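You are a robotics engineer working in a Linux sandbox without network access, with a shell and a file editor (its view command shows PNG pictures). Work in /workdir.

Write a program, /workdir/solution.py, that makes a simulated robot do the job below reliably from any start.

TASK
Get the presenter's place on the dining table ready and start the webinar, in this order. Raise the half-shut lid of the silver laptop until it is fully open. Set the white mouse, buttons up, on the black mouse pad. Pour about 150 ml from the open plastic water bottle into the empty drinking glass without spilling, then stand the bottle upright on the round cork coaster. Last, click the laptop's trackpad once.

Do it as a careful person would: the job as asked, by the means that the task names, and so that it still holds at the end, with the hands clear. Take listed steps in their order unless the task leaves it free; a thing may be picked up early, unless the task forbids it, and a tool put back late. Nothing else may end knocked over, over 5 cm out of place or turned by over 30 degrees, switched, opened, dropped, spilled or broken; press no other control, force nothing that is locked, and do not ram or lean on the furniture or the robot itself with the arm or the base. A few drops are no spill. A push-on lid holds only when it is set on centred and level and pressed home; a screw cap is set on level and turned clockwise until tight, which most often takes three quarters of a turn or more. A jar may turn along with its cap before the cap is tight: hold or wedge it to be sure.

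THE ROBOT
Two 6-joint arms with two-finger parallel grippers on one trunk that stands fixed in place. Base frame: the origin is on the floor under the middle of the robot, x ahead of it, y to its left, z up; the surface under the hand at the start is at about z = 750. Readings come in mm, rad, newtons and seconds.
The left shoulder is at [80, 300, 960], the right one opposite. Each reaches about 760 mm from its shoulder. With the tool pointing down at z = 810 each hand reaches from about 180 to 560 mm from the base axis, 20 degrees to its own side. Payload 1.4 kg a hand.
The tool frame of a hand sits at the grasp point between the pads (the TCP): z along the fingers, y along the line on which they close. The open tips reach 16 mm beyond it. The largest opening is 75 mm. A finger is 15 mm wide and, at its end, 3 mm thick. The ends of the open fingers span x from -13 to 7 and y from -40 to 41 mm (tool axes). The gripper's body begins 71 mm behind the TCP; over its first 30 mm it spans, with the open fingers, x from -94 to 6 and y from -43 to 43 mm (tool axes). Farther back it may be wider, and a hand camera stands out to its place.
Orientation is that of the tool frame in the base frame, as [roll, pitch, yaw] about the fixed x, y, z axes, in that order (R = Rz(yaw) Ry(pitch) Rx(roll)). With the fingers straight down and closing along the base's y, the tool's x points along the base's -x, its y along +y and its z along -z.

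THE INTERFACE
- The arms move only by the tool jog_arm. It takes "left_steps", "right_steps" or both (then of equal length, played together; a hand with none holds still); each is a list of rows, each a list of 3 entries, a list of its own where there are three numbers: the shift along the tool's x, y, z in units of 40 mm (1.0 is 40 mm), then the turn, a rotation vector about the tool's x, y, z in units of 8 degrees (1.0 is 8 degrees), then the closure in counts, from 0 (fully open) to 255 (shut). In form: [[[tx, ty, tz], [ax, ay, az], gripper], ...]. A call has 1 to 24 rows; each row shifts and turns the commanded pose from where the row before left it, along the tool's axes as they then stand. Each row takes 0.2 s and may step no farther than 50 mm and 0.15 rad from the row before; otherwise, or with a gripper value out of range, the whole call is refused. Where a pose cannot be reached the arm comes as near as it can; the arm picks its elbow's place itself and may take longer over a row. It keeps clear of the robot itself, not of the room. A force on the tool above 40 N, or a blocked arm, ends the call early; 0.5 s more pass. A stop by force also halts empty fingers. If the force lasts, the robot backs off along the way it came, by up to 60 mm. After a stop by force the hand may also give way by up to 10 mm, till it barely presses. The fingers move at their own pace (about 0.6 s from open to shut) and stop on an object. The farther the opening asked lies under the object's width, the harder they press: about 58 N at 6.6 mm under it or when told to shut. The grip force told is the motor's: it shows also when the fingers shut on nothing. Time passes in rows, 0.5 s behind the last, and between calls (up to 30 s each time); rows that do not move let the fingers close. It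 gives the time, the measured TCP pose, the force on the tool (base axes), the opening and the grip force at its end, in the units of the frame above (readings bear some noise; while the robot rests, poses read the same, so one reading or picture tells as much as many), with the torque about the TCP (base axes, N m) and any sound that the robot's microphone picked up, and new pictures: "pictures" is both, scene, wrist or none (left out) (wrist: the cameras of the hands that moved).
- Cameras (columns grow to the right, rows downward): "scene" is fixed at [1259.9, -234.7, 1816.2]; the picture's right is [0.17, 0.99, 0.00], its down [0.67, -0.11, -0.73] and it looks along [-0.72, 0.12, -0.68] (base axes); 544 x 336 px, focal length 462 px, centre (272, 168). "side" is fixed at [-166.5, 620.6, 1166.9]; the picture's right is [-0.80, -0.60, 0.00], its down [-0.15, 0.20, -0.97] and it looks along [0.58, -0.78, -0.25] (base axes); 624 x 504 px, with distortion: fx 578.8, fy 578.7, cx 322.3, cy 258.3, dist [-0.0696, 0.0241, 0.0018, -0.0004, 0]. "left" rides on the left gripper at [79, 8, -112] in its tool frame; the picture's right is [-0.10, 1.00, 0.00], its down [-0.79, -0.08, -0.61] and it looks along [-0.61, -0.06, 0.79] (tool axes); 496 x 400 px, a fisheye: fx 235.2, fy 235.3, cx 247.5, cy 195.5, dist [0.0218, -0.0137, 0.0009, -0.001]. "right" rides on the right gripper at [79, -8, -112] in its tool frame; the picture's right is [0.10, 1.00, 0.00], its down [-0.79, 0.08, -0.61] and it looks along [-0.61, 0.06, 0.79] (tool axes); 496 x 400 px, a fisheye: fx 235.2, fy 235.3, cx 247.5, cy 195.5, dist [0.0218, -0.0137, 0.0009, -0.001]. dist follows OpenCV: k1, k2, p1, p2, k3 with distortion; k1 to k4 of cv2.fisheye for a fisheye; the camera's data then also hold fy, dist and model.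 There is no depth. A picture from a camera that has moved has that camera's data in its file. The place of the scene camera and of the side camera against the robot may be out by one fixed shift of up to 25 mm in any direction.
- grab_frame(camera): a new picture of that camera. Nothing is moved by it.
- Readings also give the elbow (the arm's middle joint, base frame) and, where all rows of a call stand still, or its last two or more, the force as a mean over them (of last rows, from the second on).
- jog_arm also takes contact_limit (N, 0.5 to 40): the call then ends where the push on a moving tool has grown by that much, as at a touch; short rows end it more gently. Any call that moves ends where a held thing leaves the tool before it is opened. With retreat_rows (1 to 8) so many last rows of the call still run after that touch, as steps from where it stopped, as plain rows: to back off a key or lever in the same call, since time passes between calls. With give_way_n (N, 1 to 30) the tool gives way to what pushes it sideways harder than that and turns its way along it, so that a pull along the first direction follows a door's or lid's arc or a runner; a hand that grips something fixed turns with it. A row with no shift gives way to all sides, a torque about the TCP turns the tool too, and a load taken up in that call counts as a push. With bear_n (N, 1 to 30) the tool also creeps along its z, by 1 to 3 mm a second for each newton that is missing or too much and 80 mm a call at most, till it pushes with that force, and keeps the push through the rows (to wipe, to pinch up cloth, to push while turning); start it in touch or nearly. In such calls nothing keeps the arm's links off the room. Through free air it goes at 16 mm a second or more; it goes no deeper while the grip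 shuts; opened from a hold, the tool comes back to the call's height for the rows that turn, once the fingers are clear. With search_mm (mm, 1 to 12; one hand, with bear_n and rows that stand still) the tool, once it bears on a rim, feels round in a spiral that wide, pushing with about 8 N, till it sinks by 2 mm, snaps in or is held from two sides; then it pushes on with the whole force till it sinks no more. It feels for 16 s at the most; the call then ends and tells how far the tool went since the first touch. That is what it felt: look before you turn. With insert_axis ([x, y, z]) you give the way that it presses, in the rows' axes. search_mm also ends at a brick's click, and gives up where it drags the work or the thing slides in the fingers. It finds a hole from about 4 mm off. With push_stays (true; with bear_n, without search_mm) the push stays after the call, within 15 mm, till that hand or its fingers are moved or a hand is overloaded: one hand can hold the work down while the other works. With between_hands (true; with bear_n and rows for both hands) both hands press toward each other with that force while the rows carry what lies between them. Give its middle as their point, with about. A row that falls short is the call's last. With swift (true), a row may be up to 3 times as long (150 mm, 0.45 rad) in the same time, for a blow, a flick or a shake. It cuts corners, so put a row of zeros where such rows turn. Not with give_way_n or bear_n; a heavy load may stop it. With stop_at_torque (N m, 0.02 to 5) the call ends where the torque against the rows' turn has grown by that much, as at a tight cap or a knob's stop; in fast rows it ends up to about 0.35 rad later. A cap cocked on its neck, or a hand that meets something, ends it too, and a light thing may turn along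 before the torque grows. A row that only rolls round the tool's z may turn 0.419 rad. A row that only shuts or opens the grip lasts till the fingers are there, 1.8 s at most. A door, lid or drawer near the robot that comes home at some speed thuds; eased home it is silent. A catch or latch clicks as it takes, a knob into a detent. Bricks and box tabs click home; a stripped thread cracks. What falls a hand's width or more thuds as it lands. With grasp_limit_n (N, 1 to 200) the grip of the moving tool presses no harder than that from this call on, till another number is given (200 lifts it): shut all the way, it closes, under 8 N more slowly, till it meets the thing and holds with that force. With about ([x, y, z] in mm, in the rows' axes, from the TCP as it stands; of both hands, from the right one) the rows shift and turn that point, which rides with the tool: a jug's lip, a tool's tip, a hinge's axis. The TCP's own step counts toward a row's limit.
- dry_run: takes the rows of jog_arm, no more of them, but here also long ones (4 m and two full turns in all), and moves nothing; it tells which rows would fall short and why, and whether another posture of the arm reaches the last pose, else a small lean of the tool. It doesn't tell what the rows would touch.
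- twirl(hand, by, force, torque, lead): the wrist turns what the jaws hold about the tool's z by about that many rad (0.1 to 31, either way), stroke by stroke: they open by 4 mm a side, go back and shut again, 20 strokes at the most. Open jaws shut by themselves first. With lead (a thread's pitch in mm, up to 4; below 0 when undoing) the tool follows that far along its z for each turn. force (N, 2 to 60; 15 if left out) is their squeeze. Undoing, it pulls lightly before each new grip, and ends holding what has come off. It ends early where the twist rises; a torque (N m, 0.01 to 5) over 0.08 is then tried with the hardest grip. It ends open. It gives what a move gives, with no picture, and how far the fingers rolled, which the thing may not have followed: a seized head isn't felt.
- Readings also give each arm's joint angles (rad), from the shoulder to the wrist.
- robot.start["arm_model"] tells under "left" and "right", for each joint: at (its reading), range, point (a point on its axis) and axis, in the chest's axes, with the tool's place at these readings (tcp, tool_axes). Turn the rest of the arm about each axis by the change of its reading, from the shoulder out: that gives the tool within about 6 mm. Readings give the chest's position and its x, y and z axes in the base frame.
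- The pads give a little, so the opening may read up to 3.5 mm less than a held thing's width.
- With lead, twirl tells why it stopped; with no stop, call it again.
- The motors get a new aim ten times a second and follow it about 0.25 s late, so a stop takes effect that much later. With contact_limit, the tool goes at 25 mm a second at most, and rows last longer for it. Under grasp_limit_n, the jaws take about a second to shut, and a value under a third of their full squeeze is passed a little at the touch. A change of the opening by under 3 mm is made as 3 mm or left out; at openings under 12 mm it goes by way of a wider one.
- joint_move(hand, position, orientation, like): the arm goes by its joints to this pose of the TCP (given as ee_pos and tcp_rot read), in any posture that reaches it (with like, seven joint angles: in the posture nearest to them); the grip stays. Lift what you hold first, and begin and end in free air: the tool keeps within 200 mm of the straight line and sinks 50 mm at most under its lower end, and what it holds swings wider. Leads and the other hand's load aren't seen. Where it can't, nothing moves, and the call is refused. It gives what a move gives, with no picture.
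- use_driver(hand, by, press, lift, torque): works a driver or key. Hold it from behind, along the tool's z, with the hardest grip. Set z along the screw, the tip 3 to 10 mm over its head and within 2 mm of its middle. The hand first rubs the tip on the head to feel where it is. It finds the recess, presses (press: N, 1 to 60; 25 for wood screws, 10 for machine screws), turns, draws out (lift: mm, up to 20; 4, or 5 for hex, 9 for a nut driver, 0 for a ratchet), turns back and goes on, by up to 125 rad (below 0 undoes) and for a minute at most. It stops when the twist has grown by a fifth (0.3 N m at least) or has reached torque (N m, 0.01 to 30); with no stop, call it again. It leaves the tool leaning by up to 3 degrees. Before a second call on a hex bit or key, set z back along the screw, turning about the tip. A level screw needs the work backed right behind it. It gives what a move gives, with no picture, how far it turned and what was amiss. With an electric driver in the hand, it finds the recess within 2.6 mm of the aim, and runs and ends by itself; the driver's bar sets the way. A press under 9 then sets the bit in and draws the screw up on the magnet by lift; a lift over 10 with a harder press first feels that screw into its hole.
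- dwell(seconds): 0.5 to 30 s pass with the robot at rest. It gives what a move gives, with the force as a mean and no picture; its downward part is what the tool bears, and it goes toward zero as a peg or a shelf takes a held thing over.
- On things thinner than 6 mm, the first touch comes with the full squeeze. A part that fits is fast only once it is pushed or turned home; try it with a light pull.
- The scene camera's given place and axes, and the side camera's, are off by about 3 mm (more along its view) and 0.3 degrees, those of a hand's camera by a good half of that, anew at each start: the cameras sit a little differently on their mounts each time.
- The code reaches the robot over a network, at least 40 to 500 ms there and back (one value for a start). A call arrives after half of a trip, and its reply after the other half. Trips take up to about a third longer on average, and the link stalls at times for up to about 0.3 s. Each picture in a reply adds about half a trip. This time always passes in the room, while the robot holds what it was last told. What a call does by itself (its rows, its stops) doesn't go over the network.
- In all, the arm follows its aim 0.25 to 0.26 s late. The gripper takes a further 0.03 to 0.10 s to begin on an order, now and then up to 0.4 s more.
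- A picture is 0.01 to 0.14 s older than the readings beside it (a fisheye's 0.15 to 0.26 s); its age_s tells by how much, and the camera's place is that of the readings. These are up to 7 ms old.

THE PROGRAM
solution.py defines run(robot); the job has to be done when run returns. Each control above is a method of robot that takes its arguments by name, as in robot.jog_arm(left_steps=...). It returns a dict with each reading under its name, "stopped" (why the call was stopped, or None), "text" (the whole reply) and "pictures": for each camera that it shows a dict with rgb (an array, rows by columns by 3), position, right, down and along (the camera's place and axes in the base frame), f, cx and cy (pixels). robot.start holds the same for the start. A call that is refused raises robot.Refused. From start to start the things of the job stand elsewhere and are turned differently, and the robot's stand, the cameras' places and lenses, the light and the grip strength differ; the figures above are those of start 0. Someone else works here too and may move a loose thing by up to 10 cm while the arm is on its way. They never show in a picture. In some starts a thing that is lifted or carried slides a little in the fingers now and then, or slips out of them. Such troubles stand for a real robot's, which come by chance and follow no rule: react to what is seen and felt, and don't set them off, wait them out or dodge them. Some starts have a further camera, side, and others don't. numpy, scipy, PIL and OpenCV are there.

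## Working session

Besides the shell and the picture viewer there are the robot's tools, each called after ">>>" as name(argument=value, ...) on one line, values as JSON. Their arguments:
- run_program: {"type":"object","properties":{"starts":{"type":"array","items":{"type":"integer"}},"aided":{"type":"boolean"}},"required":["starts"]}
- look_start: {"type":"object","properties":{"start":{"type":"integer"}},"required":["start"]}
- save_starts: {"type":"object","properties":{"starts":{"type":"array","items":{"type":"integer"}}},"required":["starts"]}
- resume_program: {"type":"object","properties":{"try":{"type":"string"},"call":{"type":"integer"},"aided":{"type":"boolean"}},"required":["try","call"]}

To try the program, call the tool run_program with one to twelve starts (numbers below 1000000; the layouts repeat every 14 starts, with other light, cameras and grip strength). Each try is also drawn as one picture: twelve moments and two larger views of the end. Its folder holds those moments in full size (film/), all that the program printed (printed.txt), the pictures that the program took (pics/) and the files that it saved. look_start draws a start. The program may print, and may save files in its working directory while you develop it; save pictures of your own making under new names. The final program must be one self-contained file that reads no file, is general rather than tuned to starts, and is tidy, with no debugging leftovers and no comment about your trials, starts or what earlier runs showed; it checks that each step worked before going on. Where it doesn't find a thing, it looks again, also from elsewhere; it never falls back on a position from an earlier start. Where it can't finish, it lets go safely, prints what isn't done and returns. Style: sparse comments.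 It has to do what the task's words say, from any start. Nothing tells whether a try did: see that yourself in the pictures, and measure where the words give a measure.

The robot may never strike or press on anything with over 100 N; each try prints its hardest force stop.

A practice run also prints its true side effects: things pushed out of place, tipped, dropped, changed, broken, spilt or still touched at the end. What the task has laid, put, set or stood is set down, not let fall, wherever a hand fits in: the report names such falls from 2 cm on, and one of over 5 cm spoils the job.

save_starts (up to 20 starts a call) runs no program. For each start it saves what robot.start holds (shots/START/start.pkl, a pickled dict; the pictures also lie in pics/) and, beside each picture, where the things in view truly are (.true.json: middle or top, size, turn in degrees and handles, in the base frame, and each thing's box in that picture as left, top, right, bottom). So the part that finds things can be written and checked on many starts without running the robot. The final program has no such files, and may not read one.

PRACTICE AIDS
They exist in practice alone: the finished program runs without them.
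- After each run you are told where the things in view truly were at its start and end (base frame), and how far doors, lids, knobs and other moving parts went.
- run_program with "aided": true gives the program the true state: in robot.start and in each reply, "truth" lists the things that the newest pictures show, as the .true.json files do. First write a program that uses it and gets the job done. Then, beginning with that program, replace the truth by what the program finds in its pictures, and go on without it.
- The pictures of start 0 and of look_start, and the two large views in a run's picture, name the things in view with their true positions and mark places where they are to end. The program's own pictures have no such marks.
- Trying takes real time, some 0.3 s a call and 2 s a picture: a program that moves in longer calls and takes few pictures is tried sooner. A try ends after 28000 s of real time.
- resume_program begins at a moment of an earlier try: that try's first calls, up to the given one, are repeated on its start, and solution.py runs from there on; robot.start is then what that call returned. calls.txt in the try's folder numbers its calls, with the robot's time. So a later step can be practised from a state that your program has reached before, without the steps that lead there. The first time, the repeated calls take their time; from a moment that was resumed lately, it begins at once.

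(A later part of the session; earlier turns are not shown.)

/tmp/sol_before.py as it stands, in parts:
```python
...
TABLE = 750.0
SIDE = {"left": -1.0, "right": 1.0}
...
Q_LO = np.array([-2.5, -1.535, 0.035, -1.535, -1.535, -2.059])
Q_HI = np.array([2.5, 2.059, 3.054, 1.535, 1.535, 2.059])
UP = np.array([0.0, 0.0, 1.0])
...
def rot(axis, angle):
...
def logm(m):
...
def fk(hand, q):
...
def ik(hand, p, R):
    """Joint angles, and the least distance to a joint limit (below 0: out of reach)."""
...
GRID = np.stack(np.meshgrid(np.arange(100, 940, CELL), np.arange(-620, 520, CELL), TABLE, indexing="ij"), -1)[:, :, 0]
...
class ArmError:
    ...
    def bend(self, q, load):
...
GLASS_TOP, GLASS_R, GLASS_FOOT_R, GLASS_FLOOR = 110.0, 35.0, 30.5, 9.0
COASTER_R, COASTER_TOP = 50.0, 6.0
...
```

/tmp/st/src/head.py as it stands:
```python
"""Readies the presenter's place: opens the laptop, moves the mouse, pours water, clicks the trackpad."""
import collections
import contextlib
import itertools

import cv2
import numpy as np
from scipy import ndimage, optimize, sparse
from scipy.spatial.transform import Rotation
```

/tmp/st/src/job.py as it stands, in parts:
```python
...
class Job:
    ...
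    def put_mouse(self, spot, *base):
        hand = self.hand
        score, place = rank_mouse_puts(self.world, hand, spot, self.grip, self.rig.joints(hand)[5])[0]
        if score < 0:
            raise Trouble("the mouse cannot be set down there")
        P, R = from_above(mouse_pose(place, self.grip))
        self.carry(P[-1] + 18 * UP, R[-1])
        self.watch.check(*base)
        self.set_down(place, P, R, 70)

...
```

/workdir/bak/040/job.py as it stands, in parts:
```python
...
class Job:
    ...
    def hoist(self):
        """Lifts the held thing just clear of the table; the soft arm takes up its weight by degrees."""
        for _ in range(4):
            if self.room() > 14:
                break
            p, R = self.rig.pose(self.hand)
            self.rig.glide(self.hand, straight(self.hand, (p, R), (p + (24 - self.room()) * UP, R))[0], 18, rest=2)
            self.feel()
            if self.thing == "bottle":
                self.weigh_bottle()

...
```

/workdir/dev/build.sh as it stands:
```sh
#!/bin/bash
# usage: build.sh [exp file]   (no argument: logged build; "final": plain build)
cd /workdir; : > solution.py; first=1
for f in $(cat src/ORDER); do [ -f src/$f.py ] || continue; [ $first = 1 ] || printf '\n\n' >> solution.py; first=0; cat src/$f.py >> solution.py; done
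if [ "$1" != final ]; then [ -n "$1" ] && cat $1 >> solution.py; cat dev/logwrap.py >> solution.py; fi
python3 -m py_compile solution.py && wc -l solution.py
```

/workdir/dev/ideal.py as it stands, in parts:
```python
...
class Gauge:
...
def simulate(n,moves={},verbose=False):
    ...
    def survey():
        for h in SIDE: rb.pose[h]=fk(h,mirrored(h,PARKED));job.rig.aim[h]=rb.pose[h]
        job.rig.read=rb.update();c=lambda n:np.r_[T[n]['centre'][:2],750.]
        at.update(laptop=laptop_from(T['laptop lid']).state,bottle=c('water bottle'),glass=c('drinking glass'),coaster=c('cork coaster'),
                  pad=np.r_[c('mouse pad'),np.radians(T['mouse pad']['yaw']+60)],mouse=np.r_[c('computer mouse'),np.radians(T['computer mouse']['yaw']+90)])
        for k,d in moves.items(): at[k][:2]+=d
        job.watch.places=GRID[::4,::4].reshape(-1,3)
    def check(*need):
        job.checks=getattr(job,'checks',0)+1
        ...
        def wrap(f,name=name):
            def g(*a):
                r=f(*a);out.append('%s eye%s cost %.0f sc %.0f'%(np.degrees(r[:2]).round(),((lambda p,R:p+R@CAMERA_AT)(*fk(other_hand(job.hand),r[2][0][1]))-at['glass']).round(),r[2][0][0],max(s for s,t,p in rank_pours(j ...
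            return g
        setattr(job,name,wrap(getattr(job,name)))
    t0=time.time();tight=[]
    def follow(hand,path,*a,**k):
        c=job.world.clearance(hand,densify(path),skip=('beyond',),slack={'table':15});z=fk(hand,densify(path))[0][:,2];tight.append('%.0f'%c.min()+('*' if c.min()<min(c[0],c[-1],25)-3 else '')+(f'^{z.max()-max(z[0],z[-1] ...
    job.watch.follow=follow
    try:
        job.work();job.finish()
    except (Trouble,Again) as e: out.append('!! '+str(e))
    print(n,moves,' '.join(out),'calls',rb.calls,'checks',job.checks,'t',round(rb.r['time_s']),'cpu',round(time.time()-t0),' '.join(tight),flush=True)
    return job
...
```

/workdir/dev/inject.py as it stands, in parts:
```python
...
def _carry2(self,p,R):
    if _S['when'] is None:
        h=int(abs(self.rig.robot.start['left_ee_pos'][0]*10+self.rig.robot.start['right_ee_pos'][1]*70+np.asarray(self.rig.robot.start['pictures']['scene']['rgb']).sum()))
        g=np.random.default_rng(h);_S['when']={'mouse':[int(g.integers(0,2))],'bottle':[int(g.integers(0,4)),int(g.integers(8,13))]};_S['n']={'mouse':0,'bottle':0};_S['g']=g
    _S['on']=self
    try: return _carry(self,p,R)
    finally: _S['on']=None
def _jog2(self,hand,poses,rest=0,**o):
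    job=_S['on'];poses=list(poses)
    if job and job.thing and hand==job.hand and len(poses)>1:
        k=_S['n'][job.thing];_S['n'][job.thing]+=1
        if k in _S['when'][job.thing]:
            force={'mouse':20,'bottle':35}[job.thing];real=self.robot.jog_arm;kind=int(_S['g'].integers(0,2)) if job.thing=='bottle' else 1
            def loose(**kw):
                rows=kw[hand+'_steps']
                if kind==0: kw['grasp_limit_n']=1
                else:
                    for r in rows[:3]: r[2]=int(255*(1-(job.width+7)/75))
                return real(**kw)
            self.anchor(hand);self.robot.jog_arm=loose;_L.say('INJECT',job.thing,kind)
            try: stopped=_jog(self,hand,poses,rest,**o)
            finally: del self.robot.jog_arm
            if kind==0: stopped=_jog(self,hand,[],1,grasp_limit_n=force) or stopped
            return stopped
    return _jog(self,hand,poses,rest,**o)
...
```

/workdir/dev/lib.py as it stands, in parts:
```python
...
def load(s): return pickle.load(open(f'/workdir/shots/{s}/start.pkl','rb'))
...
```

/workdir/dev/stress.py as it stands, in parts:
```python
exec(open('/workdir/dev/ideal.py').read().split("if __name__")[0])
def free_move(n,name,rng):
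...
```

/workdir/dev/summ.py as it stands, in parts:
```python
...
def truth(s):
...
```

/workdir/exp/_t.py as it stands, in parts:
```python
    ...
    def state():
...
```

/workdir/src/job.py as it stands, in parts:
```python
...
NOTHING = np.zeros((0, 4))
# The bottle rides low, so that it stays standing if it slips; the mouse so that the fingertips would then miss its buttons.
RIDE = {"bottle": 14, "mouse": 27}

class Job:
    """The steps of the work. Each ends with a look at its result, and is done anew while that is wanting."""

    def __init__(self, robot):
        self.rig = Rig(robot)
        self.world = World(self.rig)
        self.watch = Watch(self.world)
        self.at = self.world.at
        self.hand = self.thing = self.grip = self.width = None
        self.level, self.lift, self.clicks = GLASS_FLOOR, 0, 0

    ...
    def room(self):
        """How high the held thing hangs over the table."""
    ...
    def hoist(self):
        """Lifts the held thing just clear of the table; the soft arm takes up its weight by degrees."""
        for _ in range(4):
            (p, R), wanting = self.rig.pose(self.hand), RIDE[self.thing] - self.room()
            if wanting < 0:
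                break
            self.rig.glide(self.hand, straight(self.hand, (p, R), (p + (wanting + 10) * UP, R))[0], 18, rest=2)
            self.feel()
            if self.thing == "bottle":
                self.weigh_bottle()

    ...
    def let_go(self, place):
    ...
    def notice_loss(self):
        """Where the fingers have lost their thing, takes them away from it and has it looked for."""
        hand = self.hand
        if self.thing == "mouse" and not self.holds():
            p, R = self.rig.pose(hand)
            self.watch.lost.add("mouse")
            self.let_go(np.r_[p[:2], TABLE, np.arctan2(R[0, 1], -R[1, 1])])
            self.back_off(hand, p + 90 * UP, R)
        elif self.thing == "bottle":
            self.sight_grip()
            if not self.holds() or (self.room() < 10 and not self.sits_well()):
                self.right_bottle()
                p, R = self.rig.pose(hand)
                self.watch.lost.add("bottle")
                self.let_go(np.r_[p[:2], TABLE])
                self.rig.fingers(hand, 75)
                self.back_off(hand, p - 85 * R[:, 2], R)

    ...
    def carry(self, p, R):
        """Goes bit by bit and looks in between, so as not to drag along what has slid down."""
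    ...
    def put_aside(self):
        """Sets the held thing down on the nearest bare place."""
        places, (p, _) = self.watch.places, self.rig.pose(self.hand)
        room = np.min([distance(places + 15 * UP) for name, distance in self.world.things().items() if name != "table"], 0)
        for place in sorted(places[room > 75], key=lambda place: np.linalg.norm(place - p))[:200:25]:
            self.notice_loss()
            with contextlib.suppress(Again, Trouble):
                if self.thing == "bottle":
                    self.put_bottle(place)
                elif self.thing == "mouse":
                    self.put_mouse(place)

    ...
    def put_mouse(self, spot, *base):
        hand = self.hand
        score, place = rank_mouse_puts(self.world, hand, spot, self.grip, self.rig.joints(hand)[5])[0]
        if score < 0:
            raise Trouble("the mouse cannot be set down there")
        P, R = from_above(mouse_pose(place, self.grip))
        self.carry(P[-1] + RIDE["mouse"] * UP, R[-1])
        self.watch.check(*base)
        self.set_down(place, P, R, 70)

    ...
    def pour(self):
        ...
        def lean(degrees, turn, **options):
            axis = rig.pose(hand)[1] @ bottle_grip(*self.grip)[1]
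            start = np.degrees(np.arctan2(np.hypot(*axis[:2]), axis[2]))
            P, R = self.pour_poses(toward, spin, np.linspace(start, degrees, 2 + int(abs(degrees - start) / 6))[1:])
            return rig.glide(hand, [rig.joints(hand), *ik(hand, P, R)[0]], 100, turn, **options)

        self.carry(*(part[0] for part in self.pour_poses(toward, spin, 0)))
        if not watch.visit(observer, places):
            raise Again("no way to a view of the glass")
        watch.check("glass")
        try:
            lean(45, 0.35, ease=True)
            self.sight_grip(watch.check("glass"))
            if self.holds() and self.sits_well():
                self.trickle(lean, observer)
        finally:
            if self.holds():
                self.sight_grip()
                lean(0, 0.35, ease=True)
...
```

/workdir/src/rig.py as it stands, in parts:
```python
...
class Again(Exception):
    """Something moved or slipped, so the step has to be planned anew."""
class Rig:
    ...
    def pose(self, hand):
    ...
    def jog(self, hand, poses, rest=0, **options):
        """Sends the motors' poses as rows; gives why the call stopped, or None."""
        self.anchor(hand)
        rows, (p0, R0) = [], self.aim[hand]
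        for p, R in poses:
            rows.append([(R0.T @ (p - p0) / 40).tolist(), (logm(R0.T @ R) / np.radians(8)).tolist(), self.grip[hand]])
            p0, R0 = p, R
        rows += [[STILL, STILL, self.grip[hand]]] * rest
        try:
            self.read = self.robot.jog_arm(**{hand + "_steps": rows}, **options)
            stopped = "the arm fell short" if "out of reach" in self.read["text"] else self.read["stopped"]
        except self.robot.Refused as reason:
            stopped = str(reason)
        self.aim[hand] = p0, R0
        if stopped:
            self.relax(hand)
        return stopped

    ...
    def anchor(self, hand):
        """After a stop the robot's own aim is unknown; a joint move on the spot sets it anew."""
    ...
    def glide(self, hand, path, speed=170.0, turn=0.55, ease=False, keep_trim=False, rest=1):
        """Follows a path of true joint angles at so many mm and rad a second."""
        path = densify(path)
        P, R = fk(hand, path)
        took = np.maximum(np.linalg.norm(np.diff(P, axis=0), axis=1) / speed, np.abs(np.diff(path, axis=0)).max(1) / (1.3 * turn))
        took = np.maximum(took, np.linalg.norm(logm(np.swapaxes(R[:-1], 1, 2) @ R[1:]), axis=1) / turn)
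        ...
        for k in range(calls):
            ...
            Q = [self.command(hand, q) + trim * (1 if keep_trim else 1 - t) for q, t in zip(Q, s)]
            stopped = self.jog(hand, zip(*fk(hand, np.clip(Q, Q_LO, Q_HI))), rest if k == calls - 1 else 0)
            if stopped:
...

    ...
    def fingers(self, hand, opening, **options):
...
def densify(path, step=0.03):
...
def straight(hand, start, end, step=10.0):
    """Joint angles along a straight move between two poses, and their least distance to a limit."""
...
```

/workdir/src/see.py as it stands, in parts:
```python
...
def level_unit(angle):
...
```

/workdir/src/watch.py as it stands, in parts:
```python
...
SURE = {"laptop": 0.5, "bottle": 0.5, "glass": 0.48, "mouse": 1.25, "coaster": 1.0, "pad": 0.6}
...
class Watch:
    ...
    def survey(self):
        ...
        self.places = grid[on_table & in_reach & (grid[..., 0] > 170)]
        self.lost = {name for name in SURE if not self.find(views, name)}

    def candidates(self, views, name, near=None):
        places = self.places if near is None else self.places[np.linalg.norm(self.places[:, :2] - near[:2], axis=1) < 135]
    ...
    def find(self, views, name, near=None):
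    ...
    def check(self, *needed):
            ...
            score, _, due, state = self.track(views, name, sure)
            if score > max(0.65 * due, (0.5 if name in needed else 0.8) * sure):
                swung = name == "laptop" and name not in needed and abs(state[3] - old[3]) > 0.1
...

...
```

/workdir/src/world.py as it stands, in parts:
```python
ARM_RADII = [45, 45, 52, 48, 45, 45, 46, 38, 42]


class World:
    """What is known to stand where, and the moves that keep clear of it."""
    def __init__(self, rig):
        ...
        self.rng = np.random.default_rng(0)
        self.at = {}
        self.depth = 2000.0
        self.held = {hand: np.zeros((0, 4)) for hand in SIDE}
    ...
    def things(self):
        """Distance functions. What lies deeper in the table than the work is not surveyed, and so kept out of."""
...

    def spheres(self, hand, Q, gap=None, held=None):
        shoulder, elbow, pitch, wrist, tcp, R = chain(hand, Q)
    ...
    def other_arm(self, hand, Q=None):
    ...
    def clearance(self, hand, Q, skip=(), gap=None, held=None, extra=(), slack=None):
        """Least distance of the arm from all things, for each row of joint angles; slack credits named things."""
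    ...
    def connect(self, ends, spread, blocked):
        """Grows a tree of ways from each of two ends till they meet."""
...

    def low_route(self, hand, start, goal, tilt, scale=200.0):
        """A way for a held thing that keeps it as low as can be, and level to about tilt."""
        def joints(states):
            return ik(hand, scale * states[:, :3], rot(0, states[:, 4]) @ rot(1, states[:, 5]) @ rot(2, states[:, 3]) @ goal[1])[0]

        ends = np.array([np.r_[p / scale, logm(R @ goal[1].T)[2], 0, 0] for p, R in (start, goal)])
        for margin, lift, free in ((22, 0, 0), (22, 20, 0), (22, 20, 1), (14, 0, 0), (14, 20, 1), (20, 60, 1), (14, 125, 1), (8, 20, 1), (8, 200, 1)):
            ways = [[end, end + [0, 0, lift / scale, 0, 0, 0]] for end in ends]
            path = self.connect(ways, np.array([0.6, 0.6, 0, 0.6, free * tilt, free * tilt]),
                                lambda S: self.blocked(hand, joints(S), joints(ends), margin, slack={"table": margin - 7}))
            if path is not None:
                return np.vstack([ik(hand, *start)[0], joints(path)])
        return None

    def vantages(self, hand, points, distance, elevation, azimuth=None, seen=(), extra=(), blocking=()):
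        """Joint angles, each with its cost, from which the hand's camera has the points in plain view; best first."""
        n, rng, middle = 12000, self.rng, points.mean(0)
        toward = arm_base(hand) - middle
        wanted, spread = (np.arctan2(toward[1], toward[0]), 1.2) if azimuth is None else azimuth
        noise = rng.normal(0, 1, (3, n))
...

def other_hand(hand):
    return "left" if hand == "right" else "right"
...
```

View /workdir/view/a.png

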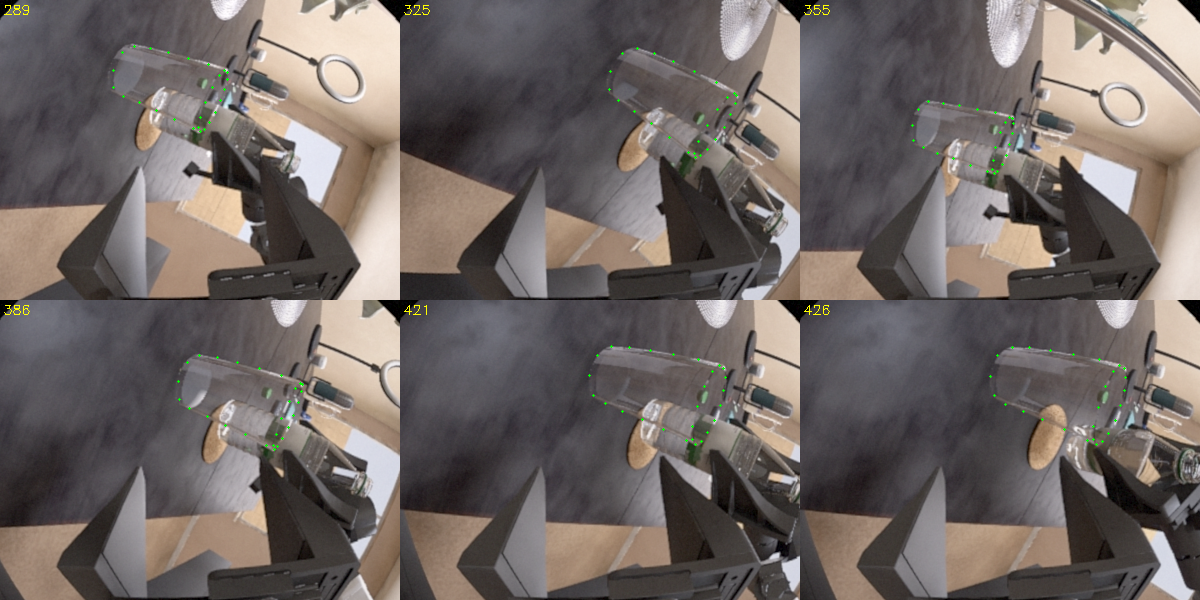

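```bash
cd /workdir && export OMP_NUM_THREADS=1 OPENBLAS_NUM_THREADS=1; grep -H HEARD runs/041_*/trace.txt; grep -c "out of sight" runs/0{38,39,40}_*/printed.txt | grep -v ":0"; python3 dev/scr2.py '041_*'; python3 - <<'E'
import re
s=open('/workdir/src/watch.py').read()
s=s.replace("if score > max(0.65 * due, (0.5 if name in needed else 0.8) * sure):","if score > max(0.65 * due, 0.85 * SURE[name] if name in needed else 0.8 * sure):")
s=s.replace("""        self.lost = {name for name in SURE if not self.find(views, name)}
""","""        self.lost = {name for name in SURE if not self.find(views, name)}
        self.world.at_first = dict(self.at)
""")
open('/workdir/src/watch.py','w').write(s)
s=open('/workdir/src/head.py').read()
s=s.replace("from scipy import ndimage, optimize, sparse","from scipy import ndimage, sparse, spatial")
open('/workdir/src/head.py','w').write(s)
s=open('/workdir/src/world.py').read()
s=s.replace('''ARM_RADII = [45, 45, 52, 48, 45, 45, 46, 38, 42]
''','''ARM_RADII = [45, 45, 52, 48, 45, 45, 46, 38, 42]
FOOT_RADII = {"laptop": 1, "mouse": 32, "pad": 92, "bottle": 31, "glass": GLASS_FOOT_R, "coaster": COASTER_R}
''')
s=s.replace("        self.at = {}\n","        self.at, self.at_first = {}, {}\n")
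s=s.replace('''    def spheres(self''','''    def overhang(self):
        """Distance function of the part of the table that is sure to be there: the part between the things."""
        circle = level_unit(np.arange(12) * np.pi / 6)[:, :2]
        feet = [state[:2] + FOOT_RADII[name] * circle for name, state in [*self.at.items(), *self.at_first.items()]]
        sides = spatial.ConvexHull(np.vstack(feet)).equations
        return lambda p: (p[..., :2] @ sides[:, :2].T + sides[:, 2]).max(-1)

    def spheres(self''')
a=s.index('    def low_route');b=s.index('    def vantages')
s=s[:a]+'''    def low_route(self, hand, start, goal, tilt, scale=200.0):
        """A way for a held thing that keeps it over the table, as low as can be, and level to about tilt."""
        def joints(states):
            return ik(hand, scale * states[:, :3], rot(0, states[:, 4]) @ rot(1, states[:, 5]) @ rot(2, states[:, 3]) @ goal[1])[0]

        def blocked(states):
            outside = overhang(scale * states) > max(-inset, overhang(scale * ends).max() + 2)
            return outside | self.blocked(hand, joints(states), joints(ends), margin, slack={"table": margin - 7})

        ends, overhang = np.array([np.r_[p / scale, logm(R @ goal[1].T)[2], 0, 0] for p, R in (start, goal)]), self.overhang()
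        for margin, lift, free, inset in ((22, 0, 0, 25), (22, 0, 1, 25), (14, 0, 1, 25), (14, 20, 1, 10), (14, 20, 1, -25),
                                          (20, 60, 1, -25), (14, 125, 1, -25), (8, 20, 1, -300), (8, 200, 1, -300)):
            ways = [[end, end + [0, 0, lift / scale, 0, 0, 0]] for end in ends]
            path = self.connect(ways, np.array([0.6, 0.6, 0, 0.6, free * tilt, free * tilt]), blocked)
            if path is not None:
                return np.vstack([ik(hand, *start)[0], joints(path)])
        return None

'''+s[b:]
open('/workdir/src/world.py','w').write(s)
s=open('/workdir/src/job.py').read()
s=s.replace("for place in sorted(places[room > 75], key","for place in sorted(places[(room > 70) & (self.world.overhang()(places) < -25)], key")
s=s.replace("""            raise Again("no way to a view of the glass")
        watch.check("glass")
""","""            raise Again("no way to a view of the glass")
        watch.check()
""")
open('/workdir/src/job.py','w').write(s)
s=open('/workdir/dev/ideal.py').read()
s=s.replace("        job.watch.places=GRID[::4,::4].reshape(-1,3)\n","        job.watch.places=GRID[::4,::4].reshape(-1,3);job.world.at_first={k:v.copy() for k,v in at.items()}\n")
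s=s.replace("    job.watch.follow=follow\n","""    def low(hand,*a):
        n0=[0];c=job.world.connect
        def cc(*x): n0[0]+=1;return c(*x)
        job.world.connect=cc;path=World.low_route(job.world,hand,*a);del job.world.connect
        if path is not None:
            P=fk(hand,densify(path))[0];tight.append(f'{job.thing[0]}{n0[0]}:e{P[:,0].min()-T["mouse pad"]["centre"][0]+104:.0f},^{P[:,2].max()-max(P[0,2],P[-1,2]):.0f},c{job.world.clearance(hand,densify(path),slack={"table":30}).min():.0f},L{np.linalg.norm(np.diff(P,axis=0),axis=1).sum():.0f}')
        return path
    job.world.low_route=low
""")
open('/workdir/dev/ideal.py','w').write(s)
E
grep -n "optimize" src/*.py; dev/all.sh | sed 's/eye.*calls/calls/'
```

```text
runs/041_start0/trace.txt:92 HEARD click, click
runs/041_start0/trace.txt:533 HEARD click
runs/041_start10/trace.txt:103 HEARD click
runs/041_start10/trace.txt:411 HEARD click
runs/041_start13/trace.txt:109 HEARD click
runs/041_start2/trace.txt:106 HEARD click
runs/041_start2/trace.txt:539 HEARD click
runs/041_start4/trace.txt:103 HEARD click, click, thud, click
runs/041_start8/trace.txt:89 HEARD click, click
runs/041_start8/trace.txt:559 HEARD click
      1 0 {} l l r0 [ 90. -30.] calls 110 checks 39 t 194 cpu 9 m3:e55,^0,c14,L198 b1:e69,^0,c23,L293 b1:e69,^0,c22,L173
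      1 1 {} l r r1 [ 90. -75.] calls 113 checks 42 t 202 cpu 18 m2:e109,^0,c22,L188 b8:e274,^20,c8,L435 b1:e353,^0,c22,L145
      1 2 {} l l l0 [240.  45.] calls 115 checks 43 t 203 cpu 14 m6:e53,^58,c21,L308 b1:e123,^0,c20,L171 b1:e123,^0,c20,L293
      1 3 {} l l r0 [ 75. -30.] calls 109 checks 36 t 194 cpu 13 m3:e47,^0,c15,L230 b3:e167,^0,c14,L260 b1:e203,^0,c22,L35
      1 4 {} l l r0 [105. -45.] calls 106 checks 35 t 187 cpu 9 m2:e56,^0,c23,L228 b3:e102,^0,c18,L188 b1:e88,^0,c20,L44
      1 5 {} l l r0 [105. -45.] calls 108 checks 37 t 188 cpu 6 m2:e48,^0,c22,L272 b1:e115,^0,c20,L212 b1:e115,^0,c20,L133
      1 6 {} l l r0 [ 90. -45.] calls 109 checks 36 t 202 cpu 8 m2:e55,^0,c25,L236 b1:e214,^0,c20,L151 b1:e96,^0,c20,L185
      1 7 {} l l r0 [ 90. -45.] calls 106 checks 33 t 185 cpu 6 m1:e91,^0,c22,L206 b1:e204,^0,c20,L131 b1:e117,^0,c20,L102
      1 8 {} l l r0 [ 90. -30.] calls 107 checks 33 t 194 cpu 14 m4:e48,^18,c15,L271 b3:e193,^0,c18,L177 b1:e173,^0,c22,L51
      1 9 {} l l r0 [105. -45.] calls 107 checks 36 t 189 cpu 5 m1:e70,^0,c23,L186 b1:e114,^0,c20,L183 b1:e114,^0,c20,L170
      1 10 {} l l l0 [240.  45.] calls 110 checks 39 t 192 cpu 8 m2:e47,^0,c22,L272 b1:e137,^0,c20,L198 b1:e137,^0,c20,L191
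      1 11 {} l l r0 [ 90. -45.] calls 107 checks 34 t 193 cpu 10 m4:e58,^15,c15,L240 b1:e188,^0,c20,L198 b1:e188,^0,c20,L92
      1 12 {} l l r0 [105. -45.] calls 111 checks 40 t 196 cpu 6 m2:e72,^0,c24,L240 b1:e81,^0,c20,L242 b1:e81,^0,c20,L237
      1 13 {} l l r0 [105. -45.] calls 108 checks 36 t 192 cpu 8 m2:e48,^0,c17,L244 b1:e117,^0,c20,L211 b1:e71,^0,c20,L99
```

View /workdir/view/a.png

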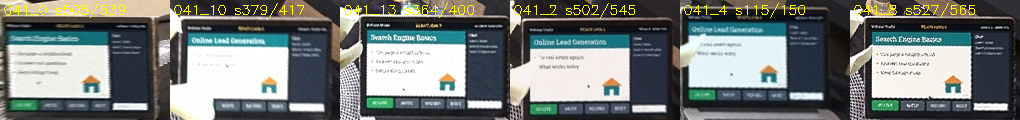

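```bash
cd /workdir && export OMP_NUM_THREADS=1 OPENBLAS_NUM_THREADS=1; python3 - <<'E'
s=open('/workdir/src/job.py').read()
a=s.index("# The bottle rides low");b=s.index("\n\nclass Job")
s=s[:a]+s[b:]
s=s.replace('''            (p, R), wanting = self.rig.pose(self.hand), RIDE[self.thing] - self.room()
            if wanting < 0:
                break
            self.rig.glide(self.hand, straight(self.hand, (p, R), (p + (wanting + 10) * UP, R))[0], 18, rest=2)''','''            if self.room() > 14:
                break
            p, R = self.rig.pose(self.hand)
            self.rig.glide(self.hand, straight(self.hand, (p, R), (p + (23 - self.room()) * UP, R))[0], 18, rest=2)''')
s=s.replace("self.carry(P[-1] + RIDE[\"mouse\"] * UP, R[-1])","self.carry(P[-1] + 18 * UP, R[-1])")
s=s.replace('''            self.let_go(np.r_[p[:2], TABLE, np.arctan2(R[0, 1], -R[1, 1])])
''','''            self.let_go(np.r_[p[:2], TABLE, np.arctan2(R[0, 1], -R[1, 1])])
            self.rig.fingers(hand, 70)
''')
open('/workdir/src/job.py','w').write(s)
s=open('/workdir/src/rig.py').read()
s=s.replace('''        self.anchor(hand)
        rows, (p0, R0) = [], self.aim[hand]
''','''        if poses:
            self.anchor(hand)
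        rows, (p0, R0) = [], self.aim[hand]
''')
s=s.replace("self.jog(hand, zip(*fk(hand, np.clip(Q, Q_LO, Q_HI))), rest","self.jog(hand, list(zip(*fk(hand, np.clip(Q, Q_LO, Q_HI)))), rest")
open('/workdir/src/rig.py','w').write(s)
E
sed -n 1,8p src/job.py
cat > dev/rt.py <<'E'
# caches the routing problems of all layouts
exec(open('/workdir/dev/ideal.py').read().split("if __name__")[0])
import copy
P=[];lr=World.low_route
def spy(w,hand,start,goal,tilt):
    P.append((n,hand,start,goal,tilt,copy.deepcopy((w.at,w.at_first,w.held,w.depth,{h:w.rig.joints(h) for h in SIDE},{h:w.rig.gap(h) for h in SIDE}))));return lr(w,hand,start,goal,tilt)
World.low_route=spy
for n in range(14): simulate(n)
pickle.dump(P,open('cache/routes.pkl','wb'))
E
python3 dev/rt.py | sed 's/eye.*calls/calls/' | cut -c1-150
cat > dev/rt2.py <<'E'
exec(open('/workdir/dev/lib.py').read())
class FR:
    def __init__(s,q,g): s.q,s.g=q,g
    def joints(s,h): return s.q[h]
    def gap(s,h): return s.g[h]
def problems():
    for n,hand,start,goal,tilt,(at,af,held,depth,q,g) in pickle.load(open('cache/routes.pkl','rb')):
        w=World(FR(q,g));w.at,w.at_first,w.held,w.depth=at,af,held,depth
        yield n,w,hand,start,goal,tilt
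def tight(w,hand,Q):
    c,r=w.spheres(hand,Q);d={k:(f(c)-r)[:,4:].min() for k,f in dict(w.things(),other=w.other_arm(hand)).items() if k!='table'}
    return ' '.join(f'{k}{v:.0f}' for k,v in sorted(d.items(),key=lambda x:x[1])[:2])
if __name__=='__main__':
  for n,w,hand,start,goal,tilt in problems():
    if str(n) not in sys.argv[1:]: continue
    out=[];t0=time.time();edge=truth(n)['mouse pad']['centre'][0]-104
    for seed in range(4):
        w.rng=np.random.default_rng(seed);n0=[0];c=World.connect
        def cc(*x): n0[0]+=1;return c(w,*x)
        w.connect=cc;path=densify(w.low_route(hand,start,goal,tilt));P=fk(hand,path)[0]
        out.append(f'{n0[0]}:e{P[:,0].min()-edge:.0f},^{P[:,2].max()-max(P[0,2],P[-1,2]):.0f},c{w.clearance(hand,path,slack={"table":30}).min():.0f}')
    if any(o[0]!='1' for o in out): print(n,'mouse' if tilt>0.1 else 'bottle',' '.join(out),'cpu %.0f'%((time.time()-t0)/4),'| ends',tight(w,hand,path[:1]),';',tight(w,hand,path[-1:]),'| way',tight(w,hand,path),'| q',np.degrees(path[0]).round(),np.degrees(path[-1]).round(),flush=True)
E
(python3 dev/rt2.py 0 1 3 4 5 6 > /tmp/o1 & python3 dev/rt2.py 2 7 8 9 10 11 12 13 > /tmp/o2; wait); cat /tmp/o1 /tmp/o2
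```

```text
GRIPS = [(np.radians(18), 105, 14), (np.radians(8), 105, 5), (np.radians(24), 112, 10)]
POUR_LEVEL = np.interp(150, millilitres(LEVELS), LEVELS)
NOTHING = np.zeros((0, 4))


class Job:
    """The steps of the work. Each ends with a look at its result, and is done anew while that is wanting."""

0 {} l l r0 [ 90. -30.] calls 109 checks 39 t 194 cpu 9 m4:e43,^19,c15,L211 b1:e69,^0,c23,L293 b1:e69,^0,c22,L173
1 {} l r r1 [ 90. -75.] calls 112 checks 42 t 201 cpu 18 m2:e109,^0,c22,L189 b8:e274,^20,c8,L435 b1:e353,^0,c22,L145
2 {} l l l0 [240.  45.] calls 115 checks 43 t 203 cpu 13 m6:e58,^59,c23,L288 b1:e123,^0,c20,L171 b1:e104,^0,c20,L344
3 {} l l r0 [ 75. -30.] calls 109 checks 37 t 196 cpu 12 m3:e42,^0,c14,L259 b3:e160,^0,c15,L279 b1:e203,^0,c22,L35
4 {} l l r0 [105. -45.] calls 105 checks 35 t 188 cpu 9 m2:e45,^0,c23,L225 b2:e102,^0,c20,L199 b1:e88,^0,c20,L44
5 {} l l r0 [105. -45.] calls 108 checks 38 t 188 cpu 6 m2:e48,^0,c22,L273 b1:e115,^0,c20,L214 b1:e115,^0,c20,L133
6 {} l l r0 [ 90. -45.] calls 108 checks 36 t 199 cpu 8 m2:e55,^0,c22,L248 b1:e214,^0,c20,L151 b1:e96,^0,c20,L187
7 {} l l r0 [ 90. -45.] calls 104 checks 33 t 182 cpu 5 m1:e89,^0,c22,L206 b1:e204,^0,c20,L131 b1:e117,^0,c20,L102
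8 {} l l r0 [ 90. -30.] calls 104 checks 32 t 190 cpu 12 m4:e37,^19,c14,L214 b3:e193,^0,c18,L177 b1:e173,^0,c22,L51
9 {} l l r0 [105. -45.] calls 106 checks 36 t 188 cpu 5 m1:e70,^0,c24,L185 b1:e114,^0,c20,L183 b1:e114,^0,c20,L170
10 {} l l l0 [240.  45.] calls 108 checks 38 t 189 cpu 8 m2:e65,^0,c23,L246 b1:e137,^0,c20,L198 b1:e137,^0,c20,L191
11 {} l l r0 [ 90. -45.] calls 106 checks 34 t 191 cpu 8 m3:e66,^0,c15,L228 b1:e188,^0,c20,L199 b1:e188,^0,c20,L92
12 {} l l r0 [105. -45.] calls 111 checks 41 t 197 cpu 8 m3:e52,^0,c19,L276 b1:e81,^0,c20,L242 b1:e81,^0,c20,L237
13 {} l l r0 [105. -45.] calls 107 checks 36 t 190 cpu 7 m2:e39,^0,c16,L252 b1:e117,^0,c20,L211 b1:e71,^0,c20,L100
0 mouse 3:e47,^0,c15 4:e37,^19,c15 2:e55,^0,c23 5:e48,^15,c14 cpu 4 | ends lid36 glass38 ; wrist rest23 lid44 | way lid14 wrist rest23 | q [-53.  41.  94.  45.   0. -96.] [-27.  28. 117.  36.   0. -42.]
1 mouse 2:e109,^0,c22 2:e109,^0,c22 2:e109,^0,c22 2:e109,^0,c22 cpu 2 | ends lid35 glass110 ; wrist rest28 lid37 | way lid22 wrist rest28 | q [ 34.  55.  67.  43.   9. -31.] [55. 66. 47. 50. -3.  9.]
1 bottle 8:e257,^17,c17 8:e266,^15,c10 8:e273,^20,c8 8:e263,^20,c8 cpu 10 | ends glass68 lid80 ; glass27 coaster70 | way glass8 coaster70 | q [ 26.  79.  38. -19.   0.   0.] [  1.  39. 119. -60.  14.  -2.]
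3 mouse 3:e51,^0,c15 4:e29,^19,c15 2:e48,^0,c23 3:e51,^0,c19 cpu 3 | ends plate42 lid48 ; wrist rest23 lid44 | way lid19 wrist rest23 | q [-61.  39.  96.  44.   0.  49.] [-19.  24. 122.  34.   0. -34.]
3 bottle 3:e154,^0,c14 3:e155,^0,c14 3:e166,^0,c16 3:e170,^0,c14 cpu 3 | ends glass40 lid44 ; coaster22 glass25 | way glass14 coaster20 | q [ 40.  27. 127. -35. -50.  23.] [-19.  15. 141. -29.  59. -33.]
4 mouse 4:e56,^19,c17 4:e33,^19,c14 4:e46,^19,c14 4:e56,^17,c18 cpu 4 | ends lid48 glass73 ; wrist rest23 lid44 | way lid18 wrist rest23 | q [-45.  45.  87.  49.  -0. -76.] [-17.  32. 109.  39.   0. -32.]
4 bottle 3:e102,^0,c18 2:e102,^0,c20 3:e102,^0,c18 3:e102,^0,c18 cpu 2 | ends coaster65 glass67 ; glass20 coaster22 | way glass18 coaster21 | q [  6.  28. 129. -47.  26.  -9.] [-20.   6. 145.  -0.  69. -59.]
5 mouse 2:e50,^0,c23 1:e47,^0,c23 2:e64,^0,c22 2:e54,^0,c23 cpu 1 | ends glass31 plate53 ; wrist rest28 lid52 | way lid23 plate27 | q [-53.  42.  90.  29.   7. -44.] [-17.  19. 130.  12.  -2. -19.]
6 mouse 2:e55,^0,c22 3:e53,^0,c17 3:e47,^0,c15 2:e55,^0,c22 cpu 3 | ends glass36 plate42 ; wrist rest28 lid31 | way lid22 wrist rest28 | q [-60.  49.  77.  45.   4. -24.] [-31.  23. 124.  26.   5. -31.]
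2 mouse 7:e20,^114,c14 6:e50,^59,c23 5:e60,^19,c14 4:e47,^19,c14 cpu 7 | ends plate34 lid37 ; wrist rest23 lid42 | way lid14 plate22 | q [-49.  30. 114.  36.  -9. -85.] [-11.  19. 133.  36.  -4. -26.]
8 mouse 2:e48,^0,c23 4:e35,^18,c14 2:e46,^0,c22 2:e48,^0,c23 cpu 3 | ends plate48 lid59 ; wrist rest23 lid44 | way wrist rest23 lid23 | q [-60.  38.  98.  44.  -0.  43.] [-19.  24. 122.  34.   0. -34.]
8 bottle 2:e193,^0,c22 2:e193,^0,c22 3:e193,^0,c18 2:e193,^0,c22 cpu 2 | ends glass48 coaster59 ; coaster22 glass25 | way coaster22 glass25 | q [ 13.  33. 121. -45.  -0.   0.] [ -7.  11. 145. -27.  61. -36.]
10 mouse 2:e61,^0,c23 2:e71,^0,c22 2:e53,^0,c23 2:e67,^0,c22 cpu 2 | ends glass34 lid88 ; lid31 wrist rest35 | way lid22 glass34 | q [-51.  36. 101.  34.  -2.  16.] [-16.  16. 134.  23.  -4.  28.]
11 mouse 3:e60,^0,c17 4:e38,^19,c14 2:e63,^0,c23 4:e48,^17,c16 cpu 3 | ends lid51 plate65 ; wrist rest23 lid44 | way lid16 wrist rest23 | q [-54.  49.  79.  52.   0. -91.] [-27.  28. 117.  36.   0. -42.]
12 mouse 2:e57,^0,c22 2:e58,^0,c22 2:e46,^0,c23 2:e55,^0,c22 cpu 2 | ends glass34 lid62 ; wrist rest28 lid29 | way lid22 wrist rest28 | q [-46.  47.  81.  41.  -4. -23.] [-20.  30. 111.  37. -12.  40.]
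13 mouse 4:e63,^17,c14 3:e47,^0,c14 3:e44,^0,c14 2:e42,^0,c16 cpu 3 | ends glass16 lid30 ; wrist rest22 lid72 | way glass16 lid22 | q [-36.  42.  91.  42.  -6. -41.] [ -1.  22. 125.  26.  -4. -61.]
```

```bash
cd /workdir && export OMP_NUM_THREADS=1 OPENBLAS_NUM_THREADS=1; cp src/world.py /tmp/world_rrt.py; python3 - <<'E'
s=open('/workdir/src/world.py').read()
a=s.index('    def low_route');b=s.index('    def vantages')
s=s[:a]+'''    def low_route(self, hand, start, goal, tilt, scale=200.0):
        """A way for a held thing that keeps it over the table, as low as can be, and level to about tilt."""
        def joints(S):
            return ik(hand, scale * S[:, :3], rot(0, S[:, 4]) @ rot(1, S[:, 5]) @ rot(2, S[:, 3]) @ goal[1])

        def blocked(S):
            return self.blocked(hand, joints(S)[0], joints(ends)[0], margin, slack={"table": margin - 7})

        def cost(S):
            (Q, to_limit), height = joints(S), scale * (S[:, 2] - ends[:, 2].max())
            wanting = [(26 - self.clearance(hand, Q, slack={"table": 12})) / 4, (0.08 - to_limit) / 0.025, (overhang(scale * S) + 32) / 10]
            return (np.maximum(wanting, 0) ** 2).sum(0) + np.maximum(height, 0) / 12 + (S[:, 4:] ** 2).sum(1) / tilt ** 2

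        ends, overhang = np.array([np.r_[p / scale, logm(R @ goal[1].T)[2], 0, 0] for p, R in (start, goal)]), self.overhang()
        for margin, lift, free in ((20, 0, 0), (14, 20, 1), (8, 20, 1), (14, 60, 1), (14, 125, 1), (8, 200, 1)):
            ways = [[end, end + [0, 0, lift / scale, 0, 0, 0]] for end in ends]
            path = self.connect(ways, np.array([0.6, 0.6, 0, 0.6, free * tilt, free * tilt]), blocked)
            if path is not None:
                better = bend(path, cost)
                return np.vstack([ik(hand, *start)[0], joints(path if blocked(better).any() else better)[0]])
        return None

'''+s[b:]
s=s.replace('''def other_hand(hand):''','''def bend(path, cost, count=24):
    """Bends a path like an elastic band, so as to lower the cost of its points."""
    along = np.r_[0, np.cumsum(np.linalg.norm(np.diff(path, axis=0), axis=1) + 1e-6)]
    band = np.stack([np.interp(np.linspace(0, along[-1], count), along, c) for c in path.T], -1)
    for step in np.geomspace(0.03, 0.002, 70):
        up, down = cost((band[1:-1, None] + 0.01 * np.stack([np.eye(6), -np.eye(6)])[:, None]).reshape(-1, 6)).reshape(2, -1, 6)
        slope = (up - down) / 0.02 - 4 * count ** 2 / (along[-1] + 0.5) ** 2 * np.diff(band, 2, axis=0)
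        slope = ndimage.gaussian_filter1d(slope, 1.2, axis=0, mode="constant")
        band[1:-1] -= step * slope / max(np.abs(slope).max(), 3)
    return densify(band, 0.04)


def other_hand(hand):''')
open('/workdir/src/world.py','w').write(s)
s=open('/workdir/dev/rt2.py').read()
s=s.replace("w.connect=cc;path=densify(w.low_route(hand,start,goal,tilt));P=fk(hand,path)[0]","w.connect=cc;path=densify(w.low_route(hand,start,goal,tilt));P,R=fk(hand,path);tl=np.degrees(np.arccos((R@goal[1].T)[len(R)//8:,2,2].clip(-1,1))).max();rm=(P[:,2,None]+w.held[hand][:,:3]@R[:,2].T.reshape(3,-1) .T[:,:,None].squeeze(-1).T).T.min() if 0 else (P[:,2]+(w.held[hand][:,:3]@R[:,2].T-w.held[hand][:,3:]).min(0)).min()-750")
s=s.replace(""".min():.0f}')\n    if any(o[0]!='1' for o in out): print""",""".min():.0f},t{tl:.0f},r{rm:.0f},L{np.linalg.norm(np.diff(P,axis=0),axis=1).sum():.0f}')\n    print""")
s=s.replace("for seed in range(4)","for seed in range(3)").replace("/4)","/3)")
s=s.replace(",'| q',np.degrees(path[0]).round(),np.degrees(path[-1]).round()","").replace("'| ends',tight(w,hand,path[:1]),';',tight(w,hand,path[-1:]),","")
open('/workdir/dev/rt2.py','w').write(s)
E
(python3 dev/rt2.py 0 1 3 4 5 6 7 > /tmp/o1 & python3 dev/rt2.py 2 8 9 10 11 12 13 > /tmp/o2; wait); cat /tmp/o1 /tmp/o2
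```

```text
0 mouse 1:e45,^0,c23,t12,r15,L210 1:e45,^0,c23,t13,r14,L212 1:e44,^0,c23,t14,r14,L213 cpu 2 | way wrist rest23 lid25
0 bottle 1:e69,^0,c25,t0,r23,L293 1:e69,^0,c25,t0,r23,L293 1:e69,^0,c25,t0,r23,L293 cpu 1 | way glass25 plate48
0 bottle 1:e69,^4,c22,t0,r26,L178 1:e69,^4,c22,t0,r26,L178 1:e69,^4,c22,t0,r26,L178 cpu 1 | way coaster22 glass25
1 mouse 1:e109,^0,c26,t9,r15,L191 1:e109,^0,c26,t9,r15,L191 1:e109,^0,c26,t9,r15,L191 cpu 1 | way lid26 wrist rest28
1 bottle 1:e238,^0,c20,t0,r23,L469 1:e249,^0,c23,t0,r23,L457 1:e177,^0,c23,t0,r23,L564 cpu 2 | way glass23 coaster70
1 bottle 1:e353,^4,c21,t0,r28,L155 1:e353,^4,c21,t0,r28,L155 1:e353,^4,c21,t0,r28,L155 cpu 1 | way glass21 coaster22
3 mouse 1:e41,^0,c23,t12,r15,L260 1:e41,^0,c23,t13,r14,L255 2:e42,^0,c23,t14,r14,L237 cpu 2 | way wrist rest23 lid24
3 bottle 1:e160,^4,c22,t0,r23,L286 1:e163,^4,c22,t1,r23,L280 1:e151,^4,c22,t0,r23,L293 cpu 1 | way coaster22 glass25
3 bottle 1:e203,^4,c22,t0,r28,L39 1:e203,^4,c22,t0,r28,L39 1:e203,^4,c22,t0,r28,L39 cpu 1 | way coaster22 glass25
4 mouse 1:e38,^1,c22,t18,r13,L237 1:e39,^1,c21,t18,r13,L238 1:e39,^1,c22,t17,r13,L235 cpu 1 | way lid22 wrist rest23
4 bottle 1:e102,^3,c20,t0,r23,L191 1:e102,^3,c20,t0,r23,L191 1:e102,^3,c20,t0,r23,L191 cpu 1 | way glass20 coaster22
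4 bottle 1:e88,^4,c20,t0,r28,L46 1:e88,^4,c20,t0,r28,L46 1:e88,^4,c20,t0,r28,L46 cpu 1 | way glass20 coaster22
5 mouse 1:e54,^0,c25,t7,r17,L270 1:e54,^0,c26,t5,r18,L271 1:e54,^0,c25,t6,r17,L270 cpu 1 | way plate25 lid26
5 bottle 1:e115,^0,c20,t0,r23,L215 1:e115,^0,c20,t0,r23,L215 1:e115,^0,c20,t0,r23,L215 cpu 1 | way glass20 coaster47
5 bottle 1:e115,^4,c20,t0,r26,L134 1:e115,^4,c20,t0,r26,L134 1:e115,^4,c20,t0,r26,L134 cpu 1 | way glass20 coaster22
6 mouse 1:e40,^16,c24,t8,r20,L269 1:e40,^17,c23,t9,r20,L265 1:e40,^17,c23,t9,r21,L268 cpu 1 | way lid23 plate25
6 bottle 1:e214,^0,c20,t0,r23,L152 1:e214,^0,c20,t0,r23,L152 1:e214,^0,c20,t0,r23,L152 cpu 1 | way glass20 coaster55
6 bottle 1:e96,^4,c20,t0,r26,L191 1:e96,^4,c20,t0,r26,L187 1:e96,^4,c20,t0,r26,L187 cpu 1 | way glass20 coaster22
7 mouse 1:e88,^0,c27,t1,r20,L207 1:e88,^0,c27,t1,r20,L207 1:e88,^0,c27,t1,r20,L207 cpu 1 | way lid27 wrist rest28
7 bottle 1:e204,^0,c20,t0,r23,L132 1:e204,^0,c20,t0,r23,L132 1:e204,^0,c20,t0,r23,L132 cpu 1 | way glass20 coaster34
7 bottle 1:e117,^4,c20,t0,r28,L103 1:e117,^4,c20,t0,r28,L103 1:e117,^4,c20,t0,r28,L103 cpu 1 | way glass20 coaster22
2 mouse 4:e59,^34,c19,t22,r16,L260 4:e55,^35,c20,t23,r17,L260 2:e60,^8,c19,t27,r15,L235 cpu 4 | way lid19 plate21
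2 bottle 1:e123,^0,c20,t0,r23,L172 1:e123,^0,c20,t0,r23,L172 1:e123,^0,c20,t0,r23,L172 cpu 1 | way glass20 lid36
2 bottle 1:e123,^4,c20,t0,r26,L295 1:e123,^4,c20,t0,r26,L294 1:e123,^4,c20,t0,r26,L294 cpu 2 | way glass20 coaster22
8 mouse 1:e41,^0,c23,t9,r15,L259 1:e39,^0,c23,t14,r14,L245 1:e41,^0,c23,t10,r15,L256 cpu 2 | way wrist rest23 lid25
8 bottle 1:e193,^3,c22,t0,r23,L179 1:e193,^3,c22,t0,r23,L179 1:e193,^3,c22,t0,r23,L179 cpu 1 | way coaster22 glass25
8 bottle 1:e173,^4,c22,t0,r28,L53 1:e173,^4,c22,t0,r28,L53 1:e173,^4,c22,t0,r28,L53 cpu 1 | way coaster22 glass25
9 mouse 1:e70,^0,c24,t0,r21,L186 1:e70,^0,c24,t0,r21,L186 1:e70,^0,c24,t0,r21,L186 cpu 1 | way glass24 lid27
9 bottle 1:e114,^0,c20,t0,r23,L184 1:e114,^0,c20,t0,r23,L184 1:e114,^0,c20,t0,r23,L184 cpu 1 | way glass20 coaster52
9 bottle 1:e114,^4,c20,t0,r26,L175 1:e114,^4,c20,t0,r26,L175 1:e114,^4,c20,t0,r26,L175 cpu 1 | way glass20 coaster22
10 mouse 1:e48,^0,c25,t12,r15,L259 1:e44,^12,c22,t12,r19,L269 1:e48,^0,c25,t12,r15,L258 cpu 1 | way lid25 glass34
10 bottle 1:e137,^0,c20,t0,r23,L199 1:e137,^0,c20,t0,r23,L199 1:e137,^0,c20,t0,r23,L199 cpu 1 | way glass20 lid27
10 bottle 1:e137,^4,c20,t0,r26,L193 1:e137,^4,c20,t0,r26,L193 1:e137,^4,c20,t0,r26,L193 cpu 1 | way glass20 coaster22
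11 mouse 2:e49,^4,c21,t20,r15,L242 1:e49,^0,c23,t15,r14,L246 1:e49,^0,c23,t15,r14,L247 cpu 2 | way wrist rest23 lid24
11 bottle 1:e188,^2,c20,t0,r23,L201 1:e188,^2,c20,t0,r23,L201 1:e188,^2,c20,t0,r23,L201 cpu 1 | way glass20 coaster25
11 bottle 1:e188,^4,c20,t0,r28,L94 1:e188,^4,c20,t0,r28,L94 1:e188,^4,c20,t0,r28,L94 cpu 1 | way glass20 coaster22
12 mouse 1:e41,^1,c24,t15,r14,L261 1:e41,^0,c25,t15,r14,L262 1:e41,^0,c25,t15,r14,L261 cpu 1 | way lid25 wrist rest28
12 bottle 1:e81,^0,c20,t0,r23,L239 1:e81,^0,c20,t0,r23,L239 1:e81,^0,c20,t0,r23,L238 cpu 1 | way glass20 base right76
12 bottle 1:e81,^0,c20,t0,r28,L237 1:e81,^0,c20,t0,r28,L237 1:e81,^0,c20,t0,r28,L237 cpu 1 | way glass20 coaster22
13 mouse 1:e38,^3,c16,t15,r13,L259 1:e39,^2,c16,t15,r13,L258 1:e41,^0,c16,t10,r15,L258 cpu 1 | way glass16 wrist rest22
13 bottle 1:e117,^0,c20,t0,r23,L214 1:e117,^0,c20,t0,r23,L214 1:e117,^0,c20,t0,r23,L214 cpu 1 | way glass20 coaster32
13 bottle 1:e71,^4,c20,t0,r28,L101 1:e71,^4,c20,t0,r28,L101 1:e71,^4,c20,t0,r28,L101 cpu 1 | way glass20 coaster22
```

```bash
cd /workdir && export OMP_NUM_THREADS=1 OPENBLAS_NUM_THREADS=1; (python3 dev/stress.py 11 0 1 2 3 4 5 6 > /tmp/o1 2>&1 & python3 dev/stress.py 11 7 8 9 10 11 12 13 > /tmp/o2 2>&1; wait); cat /tmp/o1 /tmp/o2 | sed 's/eye.*cpu/cpu/; s/array//g' | cut -c1-220 | awk '/!!|rror|anew/ || /m[3-9]:|b[3-9]:|c[0-9],|e[0-2]?[0-9],|e-/'; cat /tmp/o1 /tmp/o2 | wc -l; sed -i "s/kind=int(_S\['g'\].integers(0,2)) if job.thing=='bottle' else 1/kind=1/; s/\[int(g.integers(0,4)),int(g.integers(8,13))\]/[int(g.integers(0,9))]/" dev/inject.py; dev/build.sh dev/inject.py
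```

```text
2 {'glass': ([ 45., -27.])} l l l0 [240.  45.] cpu 12 m3:e51,^17,c20,L248 b1:e168,^0,c20,L128 b1:e168,^4,c20,L275
2 {'glass': ([40., 38.])} l l r0 [120. -45.] cpu 14 m4:e48,^22,c20,L254 b1:e163,^0,c20,L161 b1:e163,^4,c20,L149
4 {'glass': ([-84., -25.])} l l l0 [225.  45.] cpu 10 m1:e23,^0,c22,L255 b1:e54,^0,c20,L224 b1:e54,^4,c20,L190
4 {'pad': ([-54.,  16.])} l l r0 [105. -45.] cpu 10 m1:e1,^0,c26,L255 b1:e102,^3,c20,L191 b1:e88,^4,c20,L46
5 {'glass': ([-75., -15.])} l l r0 [ 90. -30.] cpu 9 m1:e34,^0,c25,L294 b1:e15,^0,c23,L305 b1:e15,^4,c22,L193
12 {'glass': ([-65.,  45.])} l l r0 [105. -30.] cpu 9 m1:e22,^2,c23,L285 b1:e12,^1,c21,L284 b1:e12,^4,c21,L335
13 {'glass': ([-84.,  -8.])} l l l0 [255.  45.] cpu 13 m1:e-31,^0,c21,L328 b1:e33,^0,c20,L275 b1:e33,^4,c20,L309
13 {'pad': ([-50., -22.])} l l r0 [105. -45.] cpu 13 m1:e7,^0,c16,L249 b1:e117,^0,c20,L214 b1:e71,^4,c20,L101
42
1960 solution.py
```

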